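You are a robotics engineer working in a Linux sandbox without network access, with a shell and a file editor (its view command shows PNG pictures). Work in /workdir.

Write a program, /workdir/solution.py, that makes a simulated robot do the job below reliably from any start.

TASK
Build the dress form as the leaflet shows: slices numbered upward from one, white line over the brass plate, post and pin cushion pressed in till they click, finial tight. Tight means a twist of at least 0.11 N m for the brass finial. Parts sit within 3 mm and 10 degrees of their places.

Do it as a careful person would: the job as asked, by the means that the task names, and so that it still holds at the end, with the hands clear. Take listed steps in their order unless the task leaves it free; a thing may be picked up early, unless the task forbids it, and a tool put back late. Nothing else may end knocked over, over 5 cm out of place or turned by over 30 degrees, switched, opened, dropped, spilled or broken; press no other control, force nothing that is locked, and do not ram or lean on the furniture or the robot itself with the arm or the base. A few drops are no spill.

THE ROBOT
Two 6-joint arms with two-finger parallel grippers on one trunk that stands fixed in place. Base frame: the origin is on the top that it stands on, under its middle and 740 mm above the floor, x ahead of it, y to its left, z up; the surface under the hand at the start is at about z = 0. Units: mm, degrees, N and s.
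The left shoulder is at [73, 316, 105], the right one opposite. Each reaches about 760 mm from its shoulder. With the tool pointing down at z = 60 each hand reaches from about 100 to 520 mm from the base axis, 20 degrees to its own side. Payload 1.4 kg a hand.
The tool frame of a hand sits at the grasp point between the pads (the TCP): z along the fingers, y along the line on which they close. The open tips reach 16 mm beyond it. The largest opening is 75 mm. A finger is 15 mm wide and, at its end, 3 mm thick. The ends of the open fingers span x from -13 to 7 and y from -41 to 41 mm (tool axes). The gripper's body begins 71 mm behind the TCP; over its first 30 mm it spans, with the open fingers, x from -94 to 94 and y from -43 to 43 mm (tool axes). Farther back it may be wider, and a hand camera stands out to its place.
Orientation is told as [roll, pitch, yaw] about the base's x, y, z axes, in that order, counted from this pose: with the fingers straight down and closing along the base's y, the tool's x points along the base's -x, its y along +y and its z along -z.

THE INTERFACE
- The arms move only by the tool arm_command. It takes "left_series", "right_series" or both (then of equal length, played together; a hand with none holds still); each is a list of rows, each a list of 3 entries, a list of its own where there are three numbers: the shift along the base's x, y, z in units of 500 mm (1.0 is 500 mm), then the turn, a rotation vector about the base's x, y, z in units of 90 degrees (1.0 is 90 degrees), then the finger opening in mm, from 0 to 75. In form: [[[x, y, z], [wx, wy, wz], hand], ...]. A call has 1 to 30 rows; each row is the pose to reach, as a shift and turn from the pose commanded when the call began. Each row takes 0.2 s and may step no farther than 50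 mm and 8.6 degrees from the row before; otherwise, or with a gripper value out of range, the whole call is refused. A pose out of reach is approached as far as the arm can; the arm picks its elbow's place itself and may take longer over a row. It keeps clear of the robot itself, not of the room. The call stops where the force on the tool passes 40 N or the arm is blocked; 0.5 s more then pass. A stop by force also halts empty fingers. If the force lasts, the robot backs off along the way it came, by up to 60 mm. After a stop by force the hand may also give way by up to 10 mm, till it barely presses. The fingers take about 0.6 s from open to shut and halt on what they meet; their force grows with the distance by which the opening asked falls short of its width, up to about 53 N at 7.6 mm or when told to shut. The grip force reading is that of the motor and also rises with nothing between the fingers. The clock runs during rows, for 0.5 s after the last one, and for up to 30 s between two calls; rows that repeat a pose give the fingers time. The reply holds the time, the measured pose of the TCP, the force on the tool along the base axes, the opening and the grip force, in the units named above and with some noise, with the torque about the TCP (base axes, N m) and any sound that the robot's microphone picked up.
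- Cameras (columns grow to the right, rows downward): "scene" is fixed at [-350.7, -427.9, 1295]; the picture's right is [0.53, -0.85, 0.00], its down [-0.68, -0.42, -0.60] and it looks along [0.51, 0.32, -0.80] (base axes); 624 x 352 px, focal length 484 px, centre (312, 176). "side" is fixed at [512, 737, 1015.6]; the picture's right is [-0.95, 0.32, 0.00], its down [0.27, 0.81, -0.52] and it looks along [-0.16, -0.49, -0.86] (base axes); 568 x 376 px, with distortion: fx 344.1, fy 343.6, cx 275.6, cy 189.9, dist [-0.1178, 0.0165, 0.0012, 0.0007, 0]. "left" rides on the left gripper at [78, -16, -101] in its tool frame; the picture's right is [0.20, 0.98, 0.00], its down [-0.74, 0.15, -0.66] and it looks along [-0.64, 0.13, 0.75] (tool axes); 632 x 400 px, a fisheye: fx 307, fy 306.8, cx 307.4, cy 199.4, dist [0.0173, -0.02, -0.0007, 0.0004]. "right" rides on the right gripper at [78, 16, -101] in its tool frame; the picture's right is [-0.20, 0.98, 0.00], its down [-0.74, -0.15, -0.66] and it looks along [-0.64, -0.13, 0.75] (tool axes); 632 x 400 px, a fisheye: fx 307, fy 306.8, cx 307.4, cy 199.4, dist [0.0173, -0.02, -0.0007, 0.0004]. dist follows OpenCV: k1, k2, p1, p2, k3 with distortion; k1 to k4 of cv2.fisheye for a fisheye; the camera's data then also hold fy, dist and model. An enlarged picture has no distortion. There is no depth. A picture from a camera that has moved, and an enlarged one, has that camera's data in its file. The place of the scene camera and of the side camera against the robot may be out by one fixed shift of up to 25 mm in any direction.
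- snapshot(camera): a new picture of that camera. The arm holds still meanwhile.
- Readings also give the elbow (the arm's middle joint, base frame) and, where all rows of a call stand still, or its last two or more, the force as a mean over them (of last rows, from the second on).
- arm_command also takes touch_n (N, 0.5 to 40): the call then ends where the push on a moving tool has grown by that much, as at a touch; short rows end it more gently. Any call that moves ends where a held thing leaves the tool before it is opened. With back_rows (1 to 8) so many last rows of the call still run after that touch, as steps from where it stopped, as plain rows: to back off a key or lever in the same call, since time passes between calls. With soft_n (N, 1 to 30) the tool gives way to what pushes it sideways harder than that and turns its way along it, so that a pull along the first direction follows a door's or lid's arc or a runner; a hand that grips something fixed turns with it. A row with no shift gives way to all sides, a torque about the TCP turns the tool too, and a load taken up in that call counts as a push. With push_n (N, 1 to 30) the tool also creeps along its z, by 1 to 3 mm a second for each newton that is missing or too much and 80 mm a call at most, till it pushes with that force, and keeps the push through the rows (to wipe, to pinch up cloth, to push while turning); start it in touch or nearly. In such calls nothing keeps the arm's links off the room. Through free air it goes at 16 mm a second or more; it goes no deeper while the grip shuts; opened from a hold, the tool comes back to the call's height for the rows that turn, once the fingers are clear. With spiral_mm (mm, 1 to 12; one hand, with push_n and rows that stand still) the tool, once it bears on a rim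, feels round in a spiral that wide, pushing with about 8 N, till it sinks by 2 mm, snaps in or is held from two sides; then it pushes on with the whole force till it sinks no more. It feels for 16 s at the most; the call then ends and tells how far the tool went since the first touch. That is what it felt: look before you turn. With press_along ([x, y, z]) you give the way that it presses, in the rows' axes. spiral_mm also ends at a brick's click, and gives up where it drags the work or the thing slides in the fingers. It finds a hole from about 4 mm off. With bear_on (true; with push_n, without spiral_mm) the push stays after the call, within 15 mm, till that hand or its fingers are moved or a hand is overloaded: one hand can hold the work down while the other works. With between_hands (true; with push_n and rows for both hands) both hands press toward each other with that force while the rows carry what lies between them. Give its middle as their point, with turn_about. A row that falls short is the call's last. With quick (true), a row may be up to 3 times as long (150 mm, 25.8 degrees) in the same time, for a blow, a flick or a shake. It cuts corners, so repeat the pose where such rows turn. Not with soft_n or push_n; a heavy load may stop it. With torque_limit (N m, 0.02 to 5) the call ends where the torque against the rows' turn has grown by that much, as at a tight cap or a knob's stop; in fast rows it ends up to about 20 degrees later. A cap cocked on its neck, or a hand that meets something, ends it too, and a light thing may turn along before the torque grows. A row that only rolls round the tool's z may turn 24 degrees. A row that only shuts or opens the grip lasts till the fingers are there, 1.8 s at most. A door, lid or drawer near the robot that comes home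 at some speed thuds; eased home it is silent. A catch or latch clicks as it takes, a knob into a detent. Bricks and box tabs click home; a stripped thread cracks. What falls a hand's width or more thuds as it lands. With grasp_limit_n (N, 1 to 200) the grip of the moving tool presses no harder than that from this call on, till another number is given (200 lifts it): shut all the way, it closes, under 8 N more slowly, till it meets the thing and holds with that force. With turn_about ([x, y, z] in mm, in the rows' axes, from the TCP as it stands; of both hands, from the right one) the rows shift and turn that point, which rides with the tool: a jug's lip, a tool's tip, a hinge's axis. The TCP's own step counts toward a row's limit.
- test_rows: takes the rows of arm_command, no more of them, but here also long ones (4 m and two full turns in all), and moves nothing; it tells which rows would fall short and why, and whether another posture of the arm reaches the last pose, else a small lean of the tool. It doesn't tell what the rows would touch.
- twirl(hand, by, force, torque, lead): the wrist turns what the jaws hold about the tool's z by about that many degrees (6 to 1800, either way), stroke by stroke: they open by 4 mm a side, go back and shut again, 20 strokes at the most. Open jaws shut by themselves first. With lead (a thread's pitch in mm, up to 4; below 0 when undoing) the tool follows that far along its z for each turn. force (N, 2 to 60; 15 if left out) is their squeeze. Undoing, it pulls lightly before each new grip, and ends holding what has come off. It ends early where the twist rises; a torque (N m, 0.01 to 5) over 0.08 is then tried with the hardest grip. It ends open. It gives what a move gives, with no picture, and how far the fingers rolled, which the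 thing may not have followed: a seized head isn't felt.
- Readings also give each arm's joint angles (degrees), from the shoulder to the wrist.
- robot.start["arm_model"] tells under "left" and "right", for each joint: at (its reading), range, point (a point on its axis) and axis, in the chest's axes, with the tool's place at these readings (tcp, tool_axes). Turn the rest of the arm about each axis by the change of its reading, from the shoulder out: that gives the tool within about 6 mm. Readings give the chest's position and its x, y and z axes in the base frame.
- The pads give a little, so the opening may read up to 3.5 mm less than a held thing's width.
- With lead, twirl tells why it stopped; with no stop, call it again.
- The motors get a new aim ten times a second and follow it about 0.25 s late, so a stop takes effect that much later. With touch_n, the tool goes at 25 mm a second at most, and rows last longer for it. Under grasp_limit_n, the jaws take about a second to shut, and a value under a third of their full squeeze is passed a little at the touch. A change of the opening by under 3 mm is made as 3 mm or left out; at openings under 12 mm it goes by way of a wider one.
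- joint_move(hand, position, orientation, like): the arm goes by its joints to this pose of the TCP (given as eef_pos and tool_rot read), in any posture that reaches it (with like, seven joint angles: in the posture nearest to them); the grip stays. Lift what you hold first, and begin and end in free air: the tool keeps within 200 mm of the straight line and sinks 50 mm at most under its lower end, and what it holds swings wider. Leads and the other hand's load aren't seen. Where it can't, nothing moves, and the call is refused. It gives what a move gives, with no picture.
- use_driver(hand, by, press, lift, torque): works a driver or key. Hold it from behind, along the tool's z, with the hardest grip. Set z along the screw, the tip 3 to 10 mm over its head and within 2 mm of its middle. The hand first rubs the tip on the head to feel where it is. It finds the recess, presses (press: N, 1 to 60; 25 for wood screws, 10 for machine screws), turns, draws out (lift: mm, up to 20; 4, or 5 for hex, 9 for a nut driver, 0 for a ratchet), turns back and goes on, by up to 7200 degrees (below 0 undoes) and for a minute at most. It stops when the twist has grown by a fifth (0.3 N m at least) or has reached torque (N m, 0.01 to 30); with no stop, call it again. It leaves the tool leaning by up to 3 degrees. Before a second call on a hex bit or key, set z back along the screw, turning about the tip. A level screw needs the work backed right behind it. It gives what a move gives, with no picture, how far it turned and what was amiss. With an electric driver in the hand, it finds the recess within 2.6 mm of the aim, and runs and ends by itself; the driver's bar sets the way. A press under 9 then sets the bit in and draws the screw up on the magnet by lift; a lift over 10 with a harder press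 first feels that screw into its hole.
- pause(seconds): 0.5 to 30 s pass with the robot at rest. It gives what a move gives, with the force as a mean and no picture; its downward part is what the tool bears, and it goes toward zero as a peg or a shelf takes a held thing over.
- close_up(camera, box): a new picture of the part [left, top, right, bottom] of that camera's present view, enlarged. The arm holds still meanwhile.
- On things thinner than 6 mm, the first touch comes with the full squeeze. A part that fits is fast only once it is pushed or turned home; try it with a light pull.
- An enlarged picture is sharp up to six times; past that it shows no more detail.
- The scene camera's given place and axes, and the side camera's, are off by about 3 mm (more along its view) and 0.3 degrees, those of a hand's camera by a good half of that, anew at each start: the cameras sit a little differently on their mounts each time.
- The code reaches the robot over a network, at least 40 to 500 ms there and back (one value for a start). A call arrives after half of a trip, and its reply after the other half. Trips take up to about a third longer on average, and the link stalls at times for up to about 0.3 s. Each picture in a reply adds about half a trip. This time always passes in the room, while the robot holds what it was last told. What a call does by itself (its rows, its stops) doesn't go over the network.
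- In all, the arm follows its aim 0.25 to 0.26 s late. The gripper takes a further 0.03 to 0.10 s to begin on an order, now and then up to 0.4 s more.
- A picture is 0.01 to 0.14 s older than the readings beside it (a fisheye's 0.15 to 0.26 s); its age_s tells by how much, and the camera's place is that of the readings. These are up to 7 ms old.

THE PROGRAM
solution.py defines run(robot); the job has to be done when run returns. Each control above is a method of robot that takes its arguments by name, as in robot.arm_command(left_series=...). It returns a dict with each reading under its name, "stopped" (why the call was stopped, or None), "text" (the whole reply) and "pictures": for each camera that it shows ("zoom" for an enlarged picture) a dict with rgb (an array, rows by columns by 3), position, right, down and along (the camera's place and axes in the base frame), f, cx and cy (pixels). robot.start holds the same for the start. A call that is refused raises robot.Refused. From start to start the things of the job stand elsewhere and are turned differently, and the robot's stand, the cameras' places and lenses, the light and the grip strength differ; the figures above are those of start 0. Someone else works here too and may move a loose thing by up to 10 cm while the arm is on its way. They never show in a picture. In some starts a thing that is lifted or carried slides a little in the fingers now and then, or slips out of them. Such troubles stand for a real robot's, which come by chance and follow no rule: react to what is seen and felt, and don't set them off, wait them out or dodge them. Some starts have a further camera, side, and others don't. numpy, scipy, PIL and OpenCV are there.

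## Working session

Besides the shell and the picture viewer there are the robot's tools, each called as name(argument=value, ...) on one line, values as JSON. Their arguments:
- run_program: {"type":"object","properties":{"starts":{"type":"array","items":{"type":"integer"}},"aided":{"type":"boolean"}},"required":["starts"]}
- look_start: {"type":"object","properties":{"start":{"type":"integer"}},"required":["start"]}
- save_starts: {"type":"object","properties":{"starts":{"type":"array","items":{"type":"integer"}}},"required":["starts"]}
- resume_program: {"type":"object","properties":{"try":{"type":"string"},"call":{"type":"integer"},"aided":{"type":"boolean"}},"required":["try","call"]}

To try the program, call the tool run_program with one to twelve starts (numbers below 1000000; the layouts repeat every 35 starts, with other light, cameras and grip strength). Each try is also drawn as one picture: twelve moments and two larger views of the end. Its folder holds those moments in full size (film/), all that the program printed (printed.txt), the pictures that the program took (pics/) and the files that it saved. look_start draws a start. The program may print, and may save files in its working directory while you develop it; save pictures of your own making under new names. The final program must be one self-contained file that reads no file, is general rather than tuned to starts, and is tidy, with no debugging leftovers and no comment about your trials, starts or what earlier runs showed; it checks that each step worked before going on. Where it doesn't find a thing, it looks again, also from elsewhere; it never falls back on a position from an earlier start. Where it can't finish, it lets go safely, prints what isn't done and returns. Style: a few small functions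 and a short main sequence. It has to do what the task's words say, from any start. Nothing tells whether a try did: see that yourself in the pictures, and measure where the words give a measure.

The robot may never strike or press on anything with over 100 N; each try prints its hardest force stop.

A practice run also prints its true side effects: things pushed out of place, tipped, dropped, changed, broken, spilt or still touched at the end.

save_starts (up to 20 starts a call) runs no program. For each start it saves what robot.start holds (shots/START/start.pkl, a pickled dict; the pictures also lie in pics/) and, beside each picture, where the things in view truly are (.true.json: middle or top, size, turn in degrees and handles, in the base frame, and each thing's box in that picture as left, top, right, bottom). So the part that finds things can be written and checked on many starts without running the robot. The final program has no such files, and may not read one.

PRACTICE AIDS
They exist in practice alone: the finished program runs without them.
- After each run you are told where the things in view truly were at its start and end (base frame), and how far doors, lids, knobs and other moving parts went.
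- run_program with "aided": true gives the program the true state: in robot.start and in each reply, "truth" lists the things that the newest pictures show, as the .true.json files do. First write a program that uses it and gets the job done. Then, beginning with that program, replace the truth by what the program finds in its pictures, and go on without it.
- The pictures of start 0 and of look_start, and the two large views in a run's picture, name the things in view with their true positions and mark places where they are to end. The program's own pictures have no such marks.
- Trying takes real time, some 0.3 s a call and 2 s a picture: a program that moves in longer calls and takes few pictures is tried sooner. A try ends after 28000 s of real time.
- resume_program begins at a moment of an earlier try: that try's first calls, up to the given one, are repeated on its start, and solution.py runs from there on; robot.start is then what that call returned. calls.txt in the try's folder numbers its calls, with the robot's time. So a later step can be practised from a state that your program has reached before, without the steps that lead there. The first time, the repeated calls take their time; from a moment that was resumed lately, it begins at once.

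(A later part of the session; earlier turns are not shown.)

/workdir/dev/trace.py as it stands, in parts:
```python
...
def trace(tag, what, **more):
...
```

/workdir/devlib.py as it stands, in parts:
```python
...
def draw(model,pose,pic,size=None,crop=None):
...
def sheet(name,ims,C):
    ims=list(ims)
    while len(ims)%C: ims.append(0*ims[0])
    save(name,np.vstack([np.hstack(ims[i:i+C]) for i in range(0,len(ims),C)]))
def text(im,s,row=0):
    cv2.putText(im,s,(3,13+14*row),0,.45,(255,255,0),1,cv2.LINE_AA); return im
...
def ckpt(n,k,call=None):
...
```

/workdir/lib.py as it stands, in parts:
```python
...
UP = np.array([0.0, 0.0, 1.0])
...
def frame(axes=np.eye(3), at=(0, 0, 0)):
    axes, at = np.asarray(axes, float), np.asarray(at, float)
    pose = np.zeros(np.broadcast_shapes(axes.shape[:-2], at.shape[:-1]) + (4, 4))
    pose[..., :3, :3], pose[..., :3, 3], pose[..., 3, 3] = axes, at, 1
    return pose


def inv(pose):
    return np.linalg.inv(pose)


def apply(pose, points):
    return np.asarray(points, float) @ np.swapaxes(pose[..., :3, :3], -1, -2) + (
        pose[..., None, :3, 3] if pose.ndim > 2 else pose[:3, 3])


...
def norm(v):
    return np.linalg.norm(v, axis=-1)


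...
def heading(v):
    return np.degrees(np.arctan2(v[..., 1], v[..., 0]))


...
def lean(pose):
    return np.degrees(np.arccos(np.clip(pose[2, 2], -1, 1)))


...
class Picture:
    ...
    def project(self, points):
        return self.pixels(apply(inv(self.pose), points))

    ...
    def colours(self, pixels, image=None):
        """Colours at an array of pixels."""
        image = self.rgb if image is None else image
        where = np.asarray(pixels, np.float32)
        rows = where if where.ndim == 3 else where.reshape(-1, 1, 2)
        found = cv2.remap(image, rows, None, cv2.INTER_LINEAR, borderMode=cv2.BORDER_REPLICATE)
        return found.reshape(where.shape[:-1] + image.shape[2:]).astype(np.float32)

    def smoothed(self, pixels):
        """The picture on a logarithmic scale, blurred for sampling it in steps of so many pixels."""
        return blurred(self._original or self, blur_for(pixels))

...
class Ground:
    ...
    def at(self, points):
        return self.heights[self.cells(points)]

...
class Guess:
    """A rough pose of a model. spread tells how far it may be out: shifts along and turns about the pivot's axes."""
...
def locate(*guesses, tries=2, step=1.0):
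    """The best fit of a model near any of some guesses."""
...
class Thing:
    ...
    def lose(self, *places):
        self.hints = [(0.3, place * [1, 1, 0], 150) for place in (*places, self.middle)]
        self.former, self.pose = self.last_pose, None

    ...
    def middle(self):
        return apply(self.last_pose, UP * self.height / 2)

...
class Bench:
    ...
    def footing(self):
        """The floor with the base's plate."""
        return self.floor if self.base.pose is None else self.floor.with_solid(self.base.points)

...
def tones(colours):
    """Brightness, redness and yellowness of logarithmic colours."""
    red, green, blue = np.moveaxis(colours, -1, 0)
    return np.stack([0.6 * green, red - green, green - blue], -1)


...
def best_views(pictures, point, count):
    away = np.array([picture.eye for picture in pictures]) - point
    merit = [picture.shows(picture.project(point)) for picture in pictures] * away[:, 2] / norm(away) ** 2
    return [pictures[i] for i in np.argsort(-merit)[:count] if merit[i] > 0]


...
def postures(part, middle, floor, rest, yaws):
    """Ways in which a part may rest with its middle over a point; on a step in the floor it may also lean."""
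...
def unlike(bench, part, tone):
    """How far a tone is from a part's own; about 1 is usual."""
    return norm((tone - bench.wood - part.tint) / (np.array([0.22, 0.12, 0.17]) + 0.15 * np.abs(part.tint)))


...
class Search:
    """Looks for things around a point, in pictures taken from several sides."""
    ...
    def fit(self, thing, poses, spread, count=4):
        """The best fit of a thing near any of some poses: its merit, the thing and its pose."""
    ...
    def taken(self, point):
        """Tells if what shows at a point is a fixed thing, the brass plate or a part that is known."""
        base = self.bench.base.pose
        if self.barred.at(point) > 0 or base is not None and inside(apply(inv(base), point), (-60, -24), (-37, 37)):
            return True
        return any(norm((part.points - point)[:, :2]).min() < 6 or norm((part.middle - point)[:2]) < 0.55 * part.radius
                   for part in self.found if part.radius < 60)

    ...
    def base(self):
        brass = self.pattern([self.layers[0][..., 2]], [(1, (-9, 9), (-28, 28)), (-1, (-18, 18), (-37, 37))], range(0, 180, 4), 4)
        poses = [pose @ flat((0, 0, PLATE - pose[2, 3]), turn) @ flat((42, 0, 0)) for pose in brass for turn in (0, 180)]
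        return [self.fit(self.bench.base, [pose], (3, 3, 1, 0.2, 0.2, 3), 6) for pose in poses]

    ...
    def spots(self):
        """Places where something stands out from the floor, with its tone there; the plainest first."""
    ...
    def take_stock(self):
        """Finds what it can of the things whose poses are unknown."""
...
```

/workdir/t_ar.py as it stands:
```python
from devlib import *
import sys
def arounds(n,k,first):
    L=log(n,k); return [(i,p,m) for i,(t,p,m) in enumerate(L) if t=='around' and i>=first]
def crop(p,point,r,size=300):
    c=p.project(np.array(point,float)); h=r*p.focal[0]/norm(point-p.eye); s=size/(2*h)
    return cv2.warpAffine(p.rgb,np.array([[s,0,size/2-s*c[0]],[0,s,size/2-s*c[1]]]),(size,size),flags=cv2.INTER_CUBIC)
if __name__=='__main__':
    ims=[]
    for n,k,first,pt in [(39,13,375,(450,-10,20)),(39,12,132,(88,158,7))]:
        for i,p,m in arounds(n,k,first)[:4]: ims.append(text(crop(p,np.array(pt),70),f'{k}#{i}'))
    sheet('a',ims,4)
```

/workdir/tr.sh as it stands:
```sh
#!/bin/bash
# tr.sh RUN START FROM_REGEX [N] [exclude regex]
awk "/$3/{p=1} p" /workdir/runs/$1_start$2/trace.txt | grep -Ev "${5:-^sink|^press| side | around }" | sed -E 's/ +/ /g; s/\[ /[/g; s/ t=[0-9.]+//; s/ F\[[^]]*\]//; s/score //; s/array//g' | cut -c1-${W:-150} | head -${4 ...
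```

run_program(starts=[0,2,15,19,3,6])

```text
start 0: the program ran to its end; ended at 3526 s after 1953 calls; force stops 0; side effects: none; picture: runs/042_start0/film.png
truly, at the start (base frame, mm): brass collar middle [584.0, 397.0, 5.0], turned -152.0 degrees; turned stem middle [600.0, -292.0, 15.0], turned 14.0 degrees; blue body slice middle [243.0, -68.0, 15.0], turned 54.0 degrees; pink body slice middle [332.0, 273.0, 15.0], turned -9.0 degrees; yellow body slice middle [367.0, -18.0, 15.0], turned 0.0 degrees; green body slice middle [367.0, 396.0, 15.0], turned 0.0 degrees; blue body slice middle [433.0, 593.0, 7.0], turned -63.0 degrees; pink body slice middle [508.0, -137.0, 15.0], turned 161.0 degrees; yellow body slice middle [136.0, 63.0, 7.0], turned 14.0 degrees; green body slice middle [367.0, 495.0, 15.0], turned 180.0 degrees; blue body slice middle [367.0, -120.0, 15.0], turned 0.0 degrees; pink body slice middle [142.0, 191.0, 7.0], turned -175.0 degrees; yellow body slice middle [262.0, -210.0, 15.0], turned 180.0 degrees; green body slice middle [463.0, 122.0, 7.0], turned 22.0 degrees; linen neck middle [324.0, -270.0, 14.0], turned 30.0 degrees; neck ring middle [457.0, 344.0, 12.0], turned -170.0 degrees
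truly, at the end (base frame, mm): brass collar middle [329.0, 144.0, 36.0], turned -150.0 degrees; turned stem middle [329.0, 145.0, 56.0], turned 169.0 degrees; blue body slice middle [330.0, 146.0, 77.0], turned -37.0 degrees; pink body slice middle [330.0, 147.0, 90.0], turned -39.0 degrees; yellow body slice middle [330.0, 146.0, 103.0], turned -39.0 degrees; green body slice middle [330.0, 146.0, 116.0], turned -37.0 degrees; blue body slice middle [329.0, 144.0, 129.0], turned -37.0 degrees; pink body slice middle [328.0, 143.0, 142.0], turned -40.0 degrees; yellow body slice middle [328.0, 143.0, 155.0], turned -39.0 degrees; green body slice middle [326.0, 141.0, 168.0], turned -39.0 degrees; blue body slice middle [326.0, 141.0, 180.0], turned -40.0 degrees; pink body slice middle [327.0, 142.0, 193.0], turned -42.0 degrees; yellow body slice middle [329.0, 144.0, 206.0], turned -39.0 degrees; green body slice middle [329.0, 145.0, 219.0], turned -39.0 degrees; linen neck middle [329.0, 144.0, 235.0], turned 136.0 degrees; neck ring middle [329.0, 144.0, 248.0], turned 162.0 degrees
Trying again: the pin cushion was let go
Trying again: the post was let go
Trying again: the post sits badly in the fingers
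Trying again: the collar was let go
Trying again: the stem was let go
Trying again: the slice 2 was let go
Trying again: the slice 4 was let go
Trying again: the fingers missed the slice 8
Trying again: the slice 8 is not where it was
Trying again: the slice 8 was let go
Trying again: the slice 10 was let go
Trying again: the neck was let go
Trying again: the neck ring was let go
Trying again: the finial was let go
The dress form is built.

start 2: the program ran to its end; ended at 8788 s after 2671 calls; force stops 1, the hardest at 49 N; side effects: none; picture: runs/042_start2/film.png
truly, at the start (base frame, mm): brass collar middle [428.0, 210.0, 5.0], turned -32.0 degrees; turned stem middle [282.0, 7.0, 23.0], turned 167.0 degrees; blue body slice middle [572.0, -140.0, 7.0], turned 120.0 degrees; pink body slice middle [190.0, 295.0, 11.0], turned -115.0 degrees; yellow body slice middle [127.0, 104.0, 7.0], turned 26.0 degrees; green body slice middle [367.0, 396.0, 15.0], turned 0.0 degrees; blue body slice middle [262.0, 489.0, 15.0], turned 0.0 degrees; pink body slice middle [407.0, -265.0, 13.0], turned -157.0 degrees; yellow body slice middle [187.0, -21.0, 11.0], turned 26.0 degrees; green body slice middle [367.0, 495.0, 15.0], turned -180.0 degrees; blue body slice middle [367.0, -120.0, 15.0], turned 0.0 degrees; pink body slice middle [192.0, 398.0, 12.0], turned 176.0 degrees; yellow body slice middle [262.0, -210.0, 15.0], turned 180.0 degrees; green body slice middle [450.0, 82.0, 7.0], turned 162.0 degrees; linen neck middle [203.0, -124.0, 14.0], turned -123.0 degrees; neck ring middle [359.0, 263.0, 12.0], turned -92.0 degrees
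truly, at the end (base frame, mm): brass collar middle [323.0, 138.0, 37.0], turned -29.0 degrees; turned stem middle [247.0, 8.0, 23.0], turned -115.0 degrees; blue body slice middle [263.0, -15.0, 34.0], turned -117.0 degrees; pink body slice middle [325.0, 140.0, 47.0], turned -42.0 degrees; yellow body slice middle [325.0, 140.0, 60.0], turned -41.0 degrees; green body slice middle [324.0, 140.0, 73.0], turned -43.0 degrees; blue body slice middle [323.0, 139.0, 86.0], turned -43.0 degrees; pink body slice middle [322.0, 138.0, 99.0], turned -41.0 degrees; yellow body slice middle [322.0, 137.0, 112.0], turned -42.0 degrees; green body slice middle [320.0, 135.0, 125.0], turned -44.0 degrees; blue body slice middle [320.0, 135.0, 138.0], turned -42.0 degrees; pink body slice middle [374.0, 430.0, 28.0], turned 78.0 degrees; yellow body slice middle [324.0, 139.0, 151.0], turned -40.0 degrees; green body slice middle [324.0, 139.0, 164.0], turned -45.0 degrees; linen neck middle [324.0, 139.0, 179.0], turned -47.0 degrees; neck ring middle [323.0, 138.0, 192.0], turned -99.0 degrees
Trying again: the pin cushion was let go
SKIPPING pin cushion the pin cushion is nowhere to be seen
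Trying again: the post was let go
Trying again: the collar was let go
Trying again: the stem was let go
Trying again: the stem cannot be grasped the right way
Trying again: the stem cannot be grasped the right way
Trying again: the stem cannot be grasped the right way
Trying again: the stem cannot be grasped the right way
Trying again: the stem cannot be grasped the right way
Trying again: the stem cannot be grasped the right way
SKIPPING stem it went wrong 7 times
SKIPPING slice 1 the slice 1 is nowhere to be seen
Trying again: the slice 4 was let go
Trying again: the slice 5 was let go
Trying again: the slice 7 was let go
SKIPPING slice 10 the slice 10 is nowhere to be seen
Trying again: the neck was let go
Trying again: the neck ring was let go

start 15: the program ran to its end; ended at 2245 s after 790 calls; force stops 0; side effects: none; picture: runs/042_start15/film.png
truly, at the start (base frame, mm): brass collar middle [332.0, 71.0, 13.0], turned -28.0 degrees; turned stem middle [186.0, -42.0, 23.0], turned 140.0 degrees; blue body slice middle [378.0, -168.0, 13.0], turned 4.0 degrees; pink body slice middle [159.0, 373.0, 14.0], turned 172.0 degrees; yellow body slice middle [411.0, 182.0, 7.0], turned 157.0 degrees; green body slice middle [317.0, 496.0, 15.0], turned 0.0 degrees; blue body slice middle [212.0, 590.0, 15.0], turned 0.0 degrees; pink body slice middle [286.0, -177.0, 11.0], turned 8.0 degrees; yellow body slice middle [140.0, 58.0, 11.0], turned -157.0 degrees; green body slice middle [317.0, 595.0, 15.0], turned 180.0 degrees; blue body slice middle [317.0, -20.0, 15.0], turned 0.0 degrees; pink body slice middle [188.0, 515.0, 15.0], turned -12.0 degrees; yellow body slice middle [212.0, -110.0, 15.0], turned -180.0 degrees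; green body slice middle [329.0, 707.0, 7.0], turned 170.0 degrees; linen neck middle [431.0, -48.0, 17.0], turned -146.0 degrees; neck ring middle [416.0, 281.0, 4.0], turned 126.0 degrees
truly, at the end (base frame, mm): brass collar middle [332.0, 71.0, 13.0], turned -28.0 degrees; turned stem middle [186.0, -42.0, 23.0], turned 140.0 degrees; blue body slice middle [378.0, -168.0, 13.0], turned 4.0 degrees; pink body slice middle [159.0, 373.0, 14.0], turned 172.0 degrees; yellow body slice middle [411.0, 182.0, 7.0], turned 157.0 degrees; green body slice middle [317.0, 496.0, 15.0], turned 0.0 degrees; blue body slice middle [212.0, 589.0, 15.0], turned 0.0 degrees; pink body slice middle [286.0, -177.0, 11.0], turned 8.0 degrees; yellow body slice middle [140.0, 58.0, 11.0], turned -157.0 degrees; green body slice middle [317.0, 595.0, 15.0], turned -180.0 degrees; blue body slice middle [317.0, -20.0, 15.0], turned 0.0 degrees; pink body slice middle [188.0, 515.0, 15.0], turned -12.0 degrees; yellow body slice middle [212.0, -110.0, 15.0], turned -180.0 degrees; green body slice middle [329.0, 707.0, 7.0], turned 170.0 degrees; linen neck middle [431.0, -48.0, 17.0], turned -146.0 degrees; neck ring middle [416.0, 281.0, 4.0], turned 126.0 degrees
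Trying again: the pin cushion was let go
SKIPPING pin cushion the pin cushion is nowhere to be seen
Trying again: the post was let go
Trying again: the post is not where it was
Trying again: the post is not where it was
Trying again: the post is not where it was
Trying again: the post is not where it was
Trying again: the post is not where it was
Trying again: the post is not where it was
Giving up, as it went wrong 7 times. Not mounted: post, collar, stem, slice 1, slice 2, slice 3, slice 4, slice 5, slice 6, slice 7, slice 8, slice 9, slice 10, slice 11, slice 12, neck, neck ring, finial

start 19: the program ran to its end; ended at 4059 s after 2116 calls; force stops 0; side effects: none; picture: runs/042_start19/film.png
truly, at the start (base frame, mm): brass collar middle [444.0, 528.0, 13.0], turned 80.0 degrees; turned stem middle [562.0, -219.0, 15.0], turned -133.0 degrees; blue body slice middle [262.0, -113.0, 15.0], turned 0.0 degrees; pink body slice middle [208.0, 371.0, 14.0], turned -102.0 degrees; yellow body slice middle [367.0, -18.0, 15.0], turned 0.0 degrees; green body slice middle [367.0, 396.0, 15.0], turned 0.0 degrees; blue body slice middle [262.0, 490.0, 15.0], turned 0.0 degrees; pink body slice middle [452.0, -123.0, 15.0], turned -114.0 degrees; yellow body slice middle [426.0, -281.0, 11.0], turned -100.0 degrees; green body slice middle [367.0, 495.0, 15.0], turned 180.0 degrees; blue body slice middle [367.0, -120.0, 15.0], turned 0.0 degrees; pink body slice middle [150.0, 212.0, 7.0], turned 77.0 degrees; yellow body slice middle [262.0, -210.0, 15.0], turned -180.0 degrees; green body slice middle [540.0, 468.0, 7.0], turned 99.0 degrees; linen neck middle [354.0, -298.0, 9.0], turned -163.0 degrees; neck ring middle [441.0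, 91.0, 4.0], turned 73.0 degrees
truly, at the end (base frame, mm): brass collar middle [329.0, 143.0, 36.0], turned 107.0 degrees; turned stem middle [330.0, 143.0, 56.0], turned -142.0 degrees; blue body slice middle [331.0, 145.0, 77.0], turned -42.0 degrees; pink body slice middle [331.0, 145.0, 90.0], turned -39.0 degrees; yellow body slice middle [331.0, 145.0, 103.0], turned -40.0 degrees; green body slice middle [330.0, 144.0, 116.0], turned -39.0 degrees; blue body slice middle [329.0, 143.0, 129.0], turned -40.0 degrees; pink body slice middle [329.0, 142.0, 142.0], turned -39.0 degrees; yellow body slice middle [328.0, 142.0, 155.0], turned -40.0 degrees; green body slice middle [326.0, 139.0, 168.0], turned -40.0 degrees; blue body slice middle [326.0, 140.0, 180.0], turned -40.0 degrees; pink body slice middle [327.0, 141.0, 193.0], turned -40.0 degrees; yellow body slice middle [329.0, 143.0, 206.0], turned -43.0 degrees; green body slice middle [330.0, 144.0, 219.0], turned -40.0 degrees; linen neck middle [329.0, 143.0, 235.0], turned -171.0 degrees; neck ring middle [329.0, 144.0, 248.0], turned -173.0 degrees
Trying again: the pin cushion was let go
Trying again: the post was let go
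Trying again: the collar was let go
Trying again: the stem was let go
Trying again: the slice 4 was let go
Trying again: the slice 5 slipped out of the fingers
Trying again: the slice 7 slipped out of the fingers
Trying again: the slice 11 was let go
Trying again: the slice 12 cannot be grasped the right way
Trying again: the slice 12 cannot be grasped the right way
Trying again: the neck was let go
Trying again: the neck ring was let go
Trying again: the finial was let go
SKIPPING finial the finial is nowhere to be seen
The dress form is built.

start 3: the program ran to its end; ended at 3899 s after 1699 calls; force stops 0; side effects: none; picture: runs/042_start3/film.png
truly, at the start (base frame, mm): brass collar middle [461.0, 92.0, 5.0], turned -53.0 degrees; turned stem middle [584.0, -167.0, 15.0], turned 161.0 degrees; blue body slice middle [261.0, -83.0, 15.0], turned 16.0 degrees; pink body slice middle [181.0, 290.0, 11.0], turned 14.0 degrees; yellow body slice middle [373.0, -44.0, 15.0], turned 171.0 degrees; green body slice middle [367.0, 396.0, 15.0], turned 0.0 degrees; blue body slice middle [262.0, 490.0, 15.0], turned 0.0 degrees; pink body slice middle [372.0, -242.0, 15.0], turned 46.0 degrees; yellow body slice middle [477.0, -59.0, 15.0], turned -72.0 degrees; green body slice middle [367.0, 495.0, 15.0], turned -180.0 degrees; blue body slice middle [367.0, -120.0, 15.0], turned 0.0 degrees; pink body slice middle [262.0, 398.0, 15.0], turned -180.0 degrees; yellow body slice middle [262.0, -210.0, 15.0], turned -180.0 degrees; green body slice middle [407.0, 315.0, 15.0], turned -173.0 degrees; linen neck middle [167.0, -78.0, 9.0], turned 89.0 degrees; neck ring middle [439.0, 246.0, 11.0], turned -68.0 degrees
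truly, at the end (base frame, mm): brass collar middle [327.0, 141.0, 37.0], turned -52.0 degrees; turned stem middle [328.0, 141.0, 56.0], turned -115.0 degrees; blue body slice middle [329.0, 142.0, 77.0], turned -42.0 degrees; pink body slice middle [329.0, 142.0, 90.0], turned -41.0 degrees; yellow body slice middle [328.0, 142.0, 103.0], turned -41.0 degrees; green body slice middle [328.0, 142.0, 116.0], turned -39.0 degrees; blue body slice middle [327.0, 140.0, 129.0], turned -41.0 degrees; pink body slice middle [327.0, 140.0, 142.0], turned -41.0 degrees; yellow body slice middle [326.0, 139.0, 155.0], turned -41.0 degrees; green body slice middle [324.0, 137.0, 168.0], turned -41.0 degrees; blue body slice middle [324.0, 138.0, 181.0], turned -41.0 degrees; pink body slice middle [325.0, 138.0, 194.0], turned -41.0 degrees; yellow body slice middle [327.0, 141.0, 207.0], turned -41.0 degrees; green body slice middle [328.0, 141.0, 220.0], turned -41.0 degrees; linen neck middle [327.0, 141.0, 235.0], turned 165.0 degrees; neck ring middle [451.0, 225.0, 4.0], turned -18.0 degrees
Trying again: the pin cushion was let go
Trying again: the post slipped out of the fingers
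Trying again: the post was let go
Trying again: the collar was let go
Trying again: the stem was let go
Trying again: the slice 5 was let go
Trying again: the slice 8 slipped out of the fingers
Trying again: the slice 12 slipped out of the fingers
Trying again: the neck was let go
Trying again: the neck ring is not where it was
Trying again: the neck ring was let go
SKIPPING neck ring the neck ring is nowhere to be seen

start 6: the program ran to its end; ended at 856 s after 330 calls; force stops 0; side effects: none; picture: runs/042_start6/film.png
truly, at the start (base frame, mm): brass collar middle [555.0, 416.0, 5.0], turned -168.0 degrees; turned stem middle [452.0, 186.0, 15.0], turned -37.0 degrees; blue body slice middle [262.0, -113.0, 15.0], turned 0.0 degrees; pink body slice middle [251.0, 317.0, 15.0], turned 6.0 degrees; yellow body slice middle [383.0, -9.0, 15.0], turned 27.0 degrees; green body slice middle [367.0, 396.0, 15.0], turned 0.0 degrees; blue body slice middle [262.0, 489.0, 15.0], turned 0.0 degrees; pink body slice middle [458.0, -287.0, 7.0], turned -168.0 degrees; yellow body slice middle [191.0, 25.0, 11.0], turned -12.0 degrees; green body slice middle [367.0, 495.0, 15.0], turned 180.0 degrees; blue body slice middle [367.0, -120.0, 15.0], turned 0.0 degrees; pink body slice middle [262.0, 398.0, 15.0], turned 180.0 degrees; yellow body slice middle [262.0, -210.0, 15.0], turned 180.0 degrees; green body slice middle [389.0, 607.0, 7.0], turned 167.0 degrees; linen neck middle [564.0, -158.0, 9.0], turned 16.0 degrees; neck ring middle [424.0, 311.0, 12.0], turned -167.0 degrees
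truly, at the end (base frame, mm): brass collar middle [555.0, 416.0, 5.0], turned -168.0 degrees; turned stem middle [452.0, 186.0, 15.0], turned -37.0 degrees; blue body slice middle [262.0, -113.0, 15.0], turned 0.0 degrees; pink body slice middle [251.0, 317.0, 15.0], turned 6.0 degrees; yellow body slice middle [383.0, -9.0, 15.0], turned 27.0 degrees; green body slice middle [367.0, 396.0, 15.0], turned 0.0 degrees; blue body slice middle [262.0, 490.0, 15.0], turned 0.0 degrees; pink body slice middle [458.0, -287.0, 7.0], turned -168.0 degrees; yellow body slice middle [191.0, 25.0, 11.0], turned -12.0 degrees; green body slice middle [367.0, 495.0, 15.0], turned 180.0 degrees; blue body slice middle [367.0, -120.0, 15.0], turned 0.0 degrees; pink body slice middle [262.0, 399.0, 15.0], turned 180.0 degrees; yellow body slice middle [262.0, -210.0, 15.0], turned 180.0 degrees; green body slice middle [389.0, 607.0, 7.0], turned 167.0 degrees; linen neck middle [572.0, -246.0, 9.0], turned 17.0 degrees; neck ring middle [424.0, 311.0, 12.0], turned -167.0 degrees
Trying again: the pin cushion was let go
SKIPPING pin cushion the pin cushion is nowhere to be seen
Trying again: the post was let go
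Trying again: 239.3474625366431 is not a number from 0 to 75
Trying again: 239.3474625366431 is not a number from 0 to 75
Trying again: 239.3474625366431 is not a number from 0 to 75
Trying again: 239.3474625366431 is not a number from 0 to 75
Trying again: 239.3474625366431 is not a number from 0 to 75
Trying again: 239.3474625366431 is not a number from 0 to 75
Giving up, as it went wrong 7 times. Not mounted: post, collar, stem, slice 1, slice 2, slice 3, slice 4, slice 5, slice 6, slice 7, slice 8, slice 9, slice 10, slice 11, slice 12, neck, neck ring, finial
CRASH Refused('239.3474625366431 is not a number from 0 to 75')
```

```bash
cd /workdir; for k in 0 2 15 19 3 6; do echo "-- $k"; python3 - $k <<'E'
import sys,re
L=open(f'/workdir/runs/042_start{sys.argv[1]}/trace.txt').read().splitlines()
for i,l in enumerate(L):
    if l.startswith('DROP') or 'slipped out' in l:
        m=re.match(r'DROP \w+ t=\S+ \[(.*?)\].*part=(.*) row',l); name=m[2] if m else re.search('the (.*) slipped',l)[1]
        n=0; first=None; res='-'
        for x in L[i+1:]:
            if ' around ' in x and first is None: first=x.split()[0]
            if x.startswith('found'):
                n+=1
                if f"'{name}'" in x: res=re.sub(r'np.float64|array|[()\[\] ]','',x.split(f"'{name}':")[1]); break
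            if x.startswith(('SKIP','== check')): break
        print(f"  {name:11s} at {' '.join(str(round(float(v))) for v in m[1].split()) if m else 'slip':14s} {first} looks {n} {res}")
E
done
```

```text
-- 0
  pin cushion at 327 320 101    #10 looks 1 0.7,260.,374.,22.}
  post        at 404 196 189    #29 looks 8 0.44,472.,194.,16.}
  collar      at 450 199 288    #121 looks 1 0.44,525.,263.,11.}
  stem        at 256 9 219      #150 looks 1 0.55,151.,-8.,17.}
  slice 2     at 338 150 329    #187 looks 1 0.7,396.,221.,12.}
  slice 4     at 326 143 327    #223 looks 1 0.85,369.,199.,13.}
  slice 8     at 389 401 88     #300 looks 1 0.94,398.,398.,15.}
  slice 10    at 202 36 78      #333 looks 1 0.91,166.,106.,7.}
  neck        at 260 -196 86    #386 looks 1 0.6,247.,-159.,16.}
  neck ring   at 443 267 191    #411 looks 1 0.57,455.,290.,11.}
  finial      at 412 5 313      #434 looks 2 0.54,473.,-352.,12.}
-- 2
  pin cushion at 403 376 85     #10 looks 20 -
  post        at 462 311 134    #94 looks 2 0.6,488.,353.,24.}
  collar      at 364 172 299    #124 looks 1 0.6,422.,225.,4.}
  stem        at 315 131 323    #149 looks 1 0.64,360.,9.,23.}
  slice 4     at 356 206 304    #443 looks 1 0.94,382.,279.,15.}
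  slice 5     at 343 356 212    #468 looks 1 0.93,307.,441.,15.}
  slice 7     at 183 -19 96     #501 looks 1 0.88,195.,-37.,13.}
  neck        at 312 -21 282    #742 looks 1 0.59,235.,100.,9.}
  neck ring   at 341 220 215    #767 looks 1 0.68,325.,219.,9.}
-- 15
  pin cushion at 485 386 163    #6 looks 18 -
  post        at 412 429 135    #82 looks 1 0.5,419.,472.,24.}
-- 19
  pin cushion at 383 280 88     #27 looks 1 0.57,364.,327.,22.}
  post        at 484 333 124    #46 looks 1 0.43,497.,398.,25.}
  collar      at 332 161 321    #114 looks 2 0.59,443.,212.,4.}
  stem        at 318 138 326    #147 looks 3 0.48,450.,-38.,26.}
  slice 4     at 371 228 278    #212 looks 1 0.68,391.,300.,15.}
  slice 5     at slip           #233 looks 1 0.76,300.,449.,15.}
  slice 7     at slip           #274 looks 1 0.83,156.,-30.,7.}
  slice 11    at 208 -168 88    #331 looks 1 0.79,247.,-214.,15.}
  neck        at 355 50 323     #423 looks 1 0.58,384.,-49.,17.}
  neck ring   at 364 157 334    #444 looks 2 0.66,465.,158.,3.}
  finial      at 340 113 326    #467 looks 21 -
-- 3
  pin cushion at 471 278 85     #6 looks 1 0.71,475.,382.,22.}
  post        at slip           #24 looks 1 0.69,498.,385.,25.}
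  post        at 349 155 197    #32 looks 2 0.57,469.,135.,9.}
  collar      at 381 148 327    #78 looks 1 0.67,477.,141.,4.}
  stem        at 439 -59 103    #99 looks 1 0.61,493.,-131.,26.}
  slice 5     at 345 178 323    #168 looks 1 0.98,381.,272.,15.}
  slice 8     at slip           #214 looks 1 1.04,350.,486.,15.}
  slice 12    at slip           #275 looks 1 0.95,416.,328.,15.}
  neck        at 320 82 322     #296 looks 1 0.61,356.,-36.,22.}
  neck ring   at 427 204 231    #333 looks 36 -
-- 6
  pin cushion at 405 134 100    #6 looks 19 -
  post        at 475 298 144    #86 looks 1 0.67,506.,334.,25.}
```

```bash
cd /workdir && export OMP_NUM_THREADS=1 OPENBLAS_NUM_THREADS=1 && python3 - <<'E'
from t_ar import *
ims=[]
for k,first in [(2,10),(15,6),(6,6),(3,333)]:
    A=arounds(42,k,first)
    for i,p,m in A[:2]: ims.append(text(cv2.resize(p.rgb,(400,400),interpolation=cv2.INTER_AREA),f"{k}#{i} {m['at'].round()}"))
sheet('a',ims,4)
E
```

```text
(no output)
```

View /workdir/v/a.png

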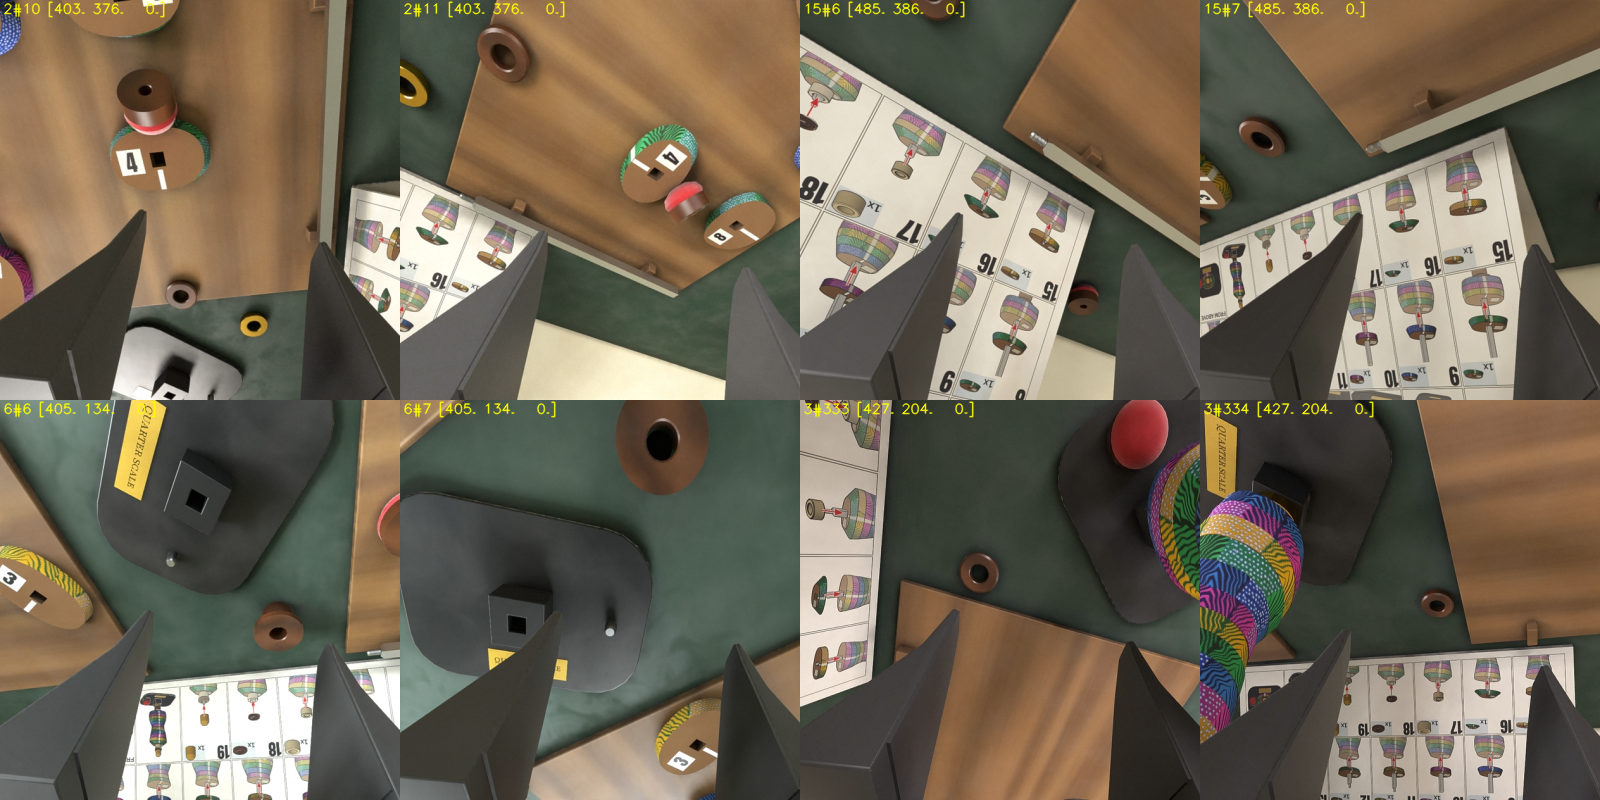

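```bash
cd /workdir && export OMP_NUM_THREADS=1 OPENBLAS_NUM_THREADS=1 && W=170 ./tr.sh 042 3 "== mount .'part': 'neck ring'," 24 '^press| around |^!!|^sink|^at|^grip|^error'; cat > t_lost.py <<'E'
from t_ar import *
import time,re
lib.trace=lambda *a,**k:None
def before(n,k,name):
    call=None
    for l in open(f'/workdir/runs/{n:03d}_start{k}/trace.txt'):
        if l.startswith('== checkpoint'): call=int(l.split()[3])
        if l.startswith(f"== mount {{'part': '{name}'"): return ckpt(n,k,call)
def test(n,k,first,name,reach=150,verbose=True):
    b=before(n,k,name); part=next(p for p in b.parts if p.name==name)
    part.tried=[frame()]; part.lose(); part.hints=[]
    A=arounds(n,k,first)[:4]; pics=[p for i,p,m in A]
    for p in pics: p.play=2.0
    t=time.time(); S=Search(b,pics,A[0][2]['at'],reach); acc=S.accept
    def accept(fits):
        if verbose: print('   fits',[(round(v,2),apply(P,UP*th.height/2).round().tolist(),round(lean(P)),bool(S.taken(apply(P,UP*th.height/2)))) for v,th,P in sorted(fits,key=lambda f:-f[0])[:3]])
        acc(fits)
    S.accept=accept; S.take_stock()
    print(k,name, S.found.get(part), None if part.pose is None else (part.middle, lean(part.pose)), round(time.time()-t))
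    return b,part,S,pics
if __name__=='__main__':
    b,part,S,pics=test(42,3,333,'neck ring'); print([(p.round().tolist(),(t-b.wood).round(2).tolist(),bool(S.taken(p))) for p,t in S.spots() if norm(p-[451,225,10])<25],b.finial.middle)
    b,part,S,pics=test(42,2,10,'pin cushion'); print([(p.round().tolist(),(t-b.wood).round(2).tolist(),bool(S.taken(p))) for p,t in S.spots() if norm(p-[365,440,20])<30])
E
python3 t_lost.py
```

```text
== mount {'part': 'neck ring', 'cpu': 371}
fetch left [306. 144.9 298.9] gap 40.8 part=neck ring cost=[1.1 0.1] tilt=40.0
#320 look neck ring -0.14 at [440.3 237.9 5.6] lean 27 moved [-5. -2.1 0.1] [0.1 -0.1 -0. ]
FAILED the neck ring is not where it was {}
#321 base base 0.85 at [330.5 134.4 9.4] lean 0 moved [0.5 -0.7 1.6] [-0. -0.1 -0.1]
#322 seat neck ring 0.17 at [329.9 134.7 245.9] lean 0 moved [-0.4 0.2 0.6] [0. 0. 0.]
#323 seat neck ring 0.26 at [330.7 133.9 248.7] lean 18 moved [0.5 -0.6 -3.9] [-12.5 13.7 -0.1]
found [445. 238. 0.] {'neck ring': (np.float64(0.72), ([469., 233., 8.]))}
fetch left [424. 180.2 69.1] gap 74.8 part=neck ring cost=[3.2 0.1] tilt=45.0
#328 look neck ring 0.80 at [470.4 234. 5. ] lean 20 moved [1.1 -0.3 0.5] [-0.1 0.1 0. ]
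#329 held neck ring 0.70 at [470.6 247.2 65. ] lean 20 moved [0.5 -0.3 0.7] [0.1 0.3 0. ]
DROP left [427. 203.9 230.8] gap 38.9 part=neck ring row=4 of=17
FAILED the neck ring was let go {}
#330 base base 0.88 at [330.5 134.1 9.7] lean 0 moved [-0. -0.3 0.4] [-0. -0.1 -0. ]
#331 seat neck ring 0.20 at [329.6 134.5 246.3] lean 0 moved [-0.4 0.2 0.6] [0.1 -0. 0. ]
#332 seat neck ring 0.29 at [330.5 133.9 251.4] lean 15 moved [0.4 -0.5 -1.5] [-14.8 -0.6 0.1]
found [427. 204. 0.] {}
found [470. 233. 0.] {}
found [331. 134. 0.] {}
found [336. 233. 0.] {}
found [536. 233. 0.] {}
found [336. 33. 0.] {}
found [536. 33. 0.] {}
found [336. 433. 0.] {}
   fits [(np.float64(0.17), [510.0, 255.0, 3.0], 1, False), (np.float64(0.13), [497.0, 280.0, 11.0], 1, False), (np.float64(0.11), [477.0, 255.0, 11.0], 33, False)]
   fits [(np.float64(0.2), [492.0, 286.0, 24.0], 90, False), (np.float64(0.05), [526.0, 194.0, 16.0], 89, True), (np.float64(0.04), [523.0, 342.0, 24.0], 98, False)]
3 neck ring None None 11
[([452.0, 218.0, 12.0], [-0.5299999713897705, -0.05000000074505806, -0.12999999523162842], True), ([454.0, 234.0, 20.0], [-0.25999999046325684, -0.18000000715255737, -0.11999999731779099], False)] [ 467.92 -212.75   22.53]
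   fits [(np.float64(0.04), [366.0, 430.0, 21.0], 1, False)]
   fits [(np.float64(0.08), [366.0, 426.0, 27.0], 90, False)]
2 pin cushion None None 1
[([366.0, 418.0, 29.0], [-0.10000000149011612, 0.5199999809265137, -0.3199999928474426], True), ([366.0, 422.0, 20.0], [-0.07999999821186066, 0.4300000071525574, -0.23000000417232513], True), ([366.0, 428.0, 12.0], [-0.17000000178813934, 0.41999998688697815, -0.2199999988079071], False), ([368.0, 468.0, 12.0], [-0.029999999329447746, -0.2199999988079071, -0.019999999552965164], True), ([346.0, 458.0, 29.0], [0.11999999731779099, -0.20000000298023224, -0.10000000149011612], False), ([366.0, 458.0, 20.0], [-0.10999999940395355, -0.20999999344348907, -0.03999999910593033], False), ([350.0, 462.0, 20.0], [0.09000000357627869, -0.20999999344348907, -0.18000000715255737], False)]
```

```bash
cd /workdir && export OMP_NUM_THREADS=1 OPENBLAS_NUM_THREADS=1 && cat src/h_table.py && python3 - <<'E'
from t_lost import *
b=before(42,3,'neck ring')
print(b.fixed.at(np.array([[[x,y,0] for y in range(190,262,6)] for x in range(430,480,6)],float)).round())
print([(p.name,p.middle.round()) for p in b.parts if norm(p.middle[:2]-[451,225])<80], apply(inv(b.base.pose),np.array([451,225,4.])))
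E
```

```text
# ---------------------------------------------------------------- mapping the table

def tones(colours):
    """Brightness, redness and yellowness of logarithmic colours."""
    red, green, blue = np.moveaxis(colours, -1, 0)
    return np.stack([0.6 * green, red - green, green - blue], -1)


def overhead(pictures, places):
    """Tones at places: the median of the pictures that see them best; nan where none does."""
    if len(places) > 80:
        return np.concatenate([overhead(pictures, half) for half in np.array_split(places, 2)])
    layers, merits = [], []
    for picture in pictures:
        pixels, away = picture.project(places), picture.eye - places
        layers.append(picture.colours(pixels, cv2.GaussianBlur(picture.rgb, None, 0.6)))
        merits.append((picture.shows(pixels) * away[..., 2] / norm(away) ** 2).astype(np.float32))
    best = np.argsort(merits, 0)[-5:]
    hidden = np.take_along_axis(np.array(merits), best, 0) <= 0
    layers = np.ma.array(np.take_along_axis(np.array(layers), best[..., None], 0), mask=np.stack([hidden] * 3, -1))
    return tones(np.log(np.ma.median(layers, 0).filled(np.nan) + 25))


def inside(points, xs, ys):
    return (points[..., 0] > xs[0]) & (points[..., 0] < xs[1]) & (points[..., 1] > ys[0]) & (points[..., 1] < ys[1])


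def pattern_places(images, places, pattern, turns, count, allowed=True):
    """Level poses at which a pattern of weighted rectangles (weight, xs, ys) answers images of places best."""
    cell = norm(places[0][1, 0] - places[0][0, 0])
    reach = int(max(np.hypot(np.abs(xs).max(), np.abs(ys).max()) for _, xs, ys in pattern) / cell)
    grid = np.moveaxis(np.indices((2 * reach + 1,) * 2) - reach, 0, -1) * cell
    masks = [[weight * inside(grid @ rot(UP * turn)[:2, :2], xs, ys) for weight, xs, ys in pattern] for turn in turns]
    kernels = [sum(mask / np.count_nonzero(mask) for mask in group) for group in masks]
    images = [np.nan_to_num(image, nan=np.nanmedian(image)).astype(np.float32) for image in images]
    best, which = 0, 0
    for index, (image, kernel) in enumerate(itertools.product(images, kernels)):
        answer = cv2.filter2D(image, -1, kernel) * allowed
        best, which = np.maximum(best, answer), np.where(answer > best, index, which)
    layer, turn = np.divmod(which, len(turns))
    peaks = sorted(map(tuple, np.argwhere((best == ndimage.maximum_filter(best, reach)) & (best > 0))), key=lambda peak: -best[peak])
    return [flat(places[layer[peak]][peak], turns[turn[peak]]) for peak in peaks[:count]]


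def best_views(pictures, point, count):
    away = np.array([picture.eye for picture in pictures]) - point
    merit = [picture.shows(picture.project(point)) for picture in pictures] * away[:, 2] / norm(away) ** 2
    return [pictures[i] for i in np.argsort(-merit)[:count] if merit[i] > 0]


def find_boards(pictures):
    """Poses of the two boards; they are redder than what is around them."""
    places = np.dstack([Ground.PLACES, np.full(Ground.SHAPE, BOARD)])[::2, ::2]
    board, (x, y) = tray(), BOARD_SIZE / 2
    pattern = [(1, (-x, x), (-y, y)), (-1, (-x - 30, x + 30), (-y - 30, y + 30))]
    fits = []
    for pose in pattern_places([overhead(pictures, places)[..., 1].clip(-0.15, 0.2)], [places], pattern, range(-44, 46, 2), 4):
        views = best_views(pictures, pose[:3, 3], 12)
        fit = locate(Guess(board, shifted(pose, -BOARD * UP), views, (3, 3, 6, 1, 1, 1)), step=2.5)
        fits.append(locate(Guess(board, fit.pose, views, (2, 2, 2, 1, 1, 1))))
    fits = sorted(fits, key=lambda fit: -fit.score)
    trace("boards", [round(fit.score, 2) for fit in fits])
    if len(fits) < 2 or fits[1].score < 0.24:
        raise Failed("the boards are not seen")
    return np.array([fit.pose for fit in fits[:2]])


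def level(bench, pictures, points):
    """Moves the frame so that a nearly level plane through some points comes to z = 0. Returns that move."""
    x, y, z = np.linalg.lstsq(points * [1, 1, 0] + UP, points[:, 2], rcond=None)[0]
    move = frame(rot(np.degrees([-y, x, 0]))) @ frame(at=-z * UP)
    for arm in bench.arms:
        arm.stand = move @ arm.stand
    for thing in [*pictures, *(thing for thing in [bench.base, *bench.parts] if thing.pose is not None)]:
        thing.pose = move @ thing.pose
    return move


def leaflet_heights(pictures, points):
    """Heights of the leaflet: the leaning plane with most of the high landmarks, as wide as it is bright."""
    high = points[points[:, 2] > 50]
    if len(high) < 20:
        raise Failed("the leaflet is not seen")
    triples = high[np.random.default_rng(0).integers(len(high), size=(300, 3))]
    normals = unit(np.cross(triples[:, 1] - triples[:, 0], triples[:, 2] - triples[:, 0]))
    near = np.abs(high @ normals.T - np.sum(normals * triples[:, 0], 1)) < 4 * norm(normals) - 1e-3
    sheet = high[near[:, near.sum(0).argmax()]]
    centre, normal = sheet.mean(0), np.linalg.svd(sheet - sheet.mean(0), full_matrices=False)[2][2]
    across = unit(np.cross(normal, UP))
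    upward, steps = np.cross(across, normal), np.mean(np.percentile(sheet @ across, [1, 99])) + np.arange(-45, 46 + LEAFLET) - LEAFLET / 2
    strip = centre + (steps - centre @ across)[:, None, None] * across + (np.arange(10, 50, 3) - centre[2])[:, None] * upward / upward[2]
    rises = np.nan_to_num(ndimage.gaussian_filter1d(overhead(pictures, strip)[..., 0], 2, 0, 1)).mean(1)
    middle = steps[np.argmax(rises[:-LEAFLET] - rises[LEAFLET:])] + LEAFLET / 2
    trace("leaflet", np.round([len(sheet), middle - steps.mean(), np.max(rises[:-LEAFLET] - rises[LEAFLET:]) * 100]))
    heights = centre @ normal / normal[2] - Ground.PLACES @ normal[:2] / normal[2]
    return np.clip(heights, 0, 275) * (np.abs(Ground.PLACES @ across[:2] - middle) < LEAFLET / 2 + 2)


def map_table(bench, pictures, points):
    """Levels the frame on the table and maps the boards, the leaflet, the cloths and the walls."""
    boards = find_boards(pictures)
    move = level(bench, pictures, apply(boards, tray().solid[::2]).reshape(-1, 3))
    boards, bench.floor = [flat(pose[:3, 3] * [1, 1, 0], heading(pose[:3, 0])) for pose in move @ boards], Ground()
    for pose in boards:
        bench.floor = bench.floor.with_solid(apply(pose, tray().solid))
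    image, wood = overhead(pictures, bench.floor.surface[::2, ::2]).repeat(2, 0).repeat(2, 1), bench.floor.heights > 0
    bench.centre, bench.wood = np.mean(boards, 0)[:3, 3], np.nanmedian(image[wood], 0)
    mat = np.nanmedian(image[(bench.floor.grown(60).heights > 0) & ~wood, 1])
    redness = (image[..., 1] - mat) / (bench.wood[1] - mat)
    regions, _ = ndimage.label(Ground(redness < 0.25).opened(16).heights + bench.floor.grown(130).heights)
    local = apply(inv(boards[0]), bench.floor.surface)
    (_, right), (back, left) = np.percentile(local[regions == regions[wood][0], :2], [0.02, 99.98], 0)
    feet = apply(inv(boards[0]), [arm.foot for arm in bench.arms])[:, 1]
    walls = ~inside(local, (-np.inf, back - 12), (min(right + 12, feet.min() - 115), max(left - 12, feet.max() + 115)))
    cloths = Ground((redness > 0.5) & (bench.floor.grown(12).heights == 0)).opened(36).grown(10).heights
    leaflet = Ground(leaflet_heights(pictures, apply(move, points)))
    bench.sheet = leaflet.surface[(leaflet.heights > 25) & (leaflet.heights < 275)][::13]
    bench.fixed = Ground(np.max([900 * walls, 45 * cloths, leaflet.heights], 0))
[[0. 7. 7. 7. 0. 0. 0. 0. 0. 0. 0. 0.]
 [0. 0. 7. 7. 7. 0. 0. 0. 0. 0. 0. 0.]
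 [0. 0. 7. 7. 7. 0. 0. 0. 0. 0. 0. 0.]
 [0. 0. 0. 7. 7. 0. 0. 0. 0. 0. 0. 0.]
 [0. 0. 0. 0. 0. 0. 0. 0. 0. 0. 0. 0.]
 [0. 0. 0. 0. 0. 0. 0. 0. 0. 0. 0. 0.]
 [0. 0. 0. 0. 0. 0. 0. 0. 0. 0. 0. 0.]
 [0. 0. 0. 0. 0. 0. 0. 0. 0. 0. 0. 0.]
 [0. 0. 0. 0. 0. 0. 0. 0. 0. 0. 0. 0.]]
[('neck ring', array([445., 238.,   9.]))] [147.75 -29.79  -3.76]
```

```bash
cd /workdir && export OMP_NUM_THREADS=1 OPENBLAS_NUM_THREADS=1 && python3 - <<'E'
from t_lost import *
b,part,S,pics=test(42,2,10,'pin cushion',verbose=False)
ims=[]
for pt in ([366,428,12],[366,440,12]):
    v,_,P=S.fit(part,postures(part,np.array(pt,float),b.footing(),90,range(0,360,15)),(7,7,1,3,3,4),3)
    f=locate(Guess(part,P,pics,(1,1,1,1,1,1))); pts=apply(P,.8*part.solid+.1*part.height*UP)
    tone=np.median([tones(p.colours(p.project(pts),p.smoothed(1))) for p in pics],(0,1))
    print(v,f.score,apply(P,UP*13),lean(P),heading(P[:3,2]),tone-b.wood,unlike(b,part,tone))
ims+=[draw(part,P,p,300,40) for p in pics]
# where are the others?
for k,first,pt in [(6,6,(345,300,20)),(15,6,(620,520,18))]:
    A=[p for i,p,m in arounds(42,k,first)[:70]]
    ims+=[text(crop(p,np.array(pt),90),str(k)) for p in best_views(A,np.array(pt,float),4)]
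sheet('a',ims,4)
E
```

```text
2 pin cushion None None 1
0.08401954468923437 0.26878790745223874 [366.46 426.8   26.66] 90.03149001557406 -88.33907919645274 [-0.06  0.13 -0.21] 1.943771359395566
0.030535299987213355 0.25960703270072044 [365.83 433.86  26.51] 90.230244689686 103.89496181438257 [-0.19  0.01 -0.07] 2.727095003961008
```

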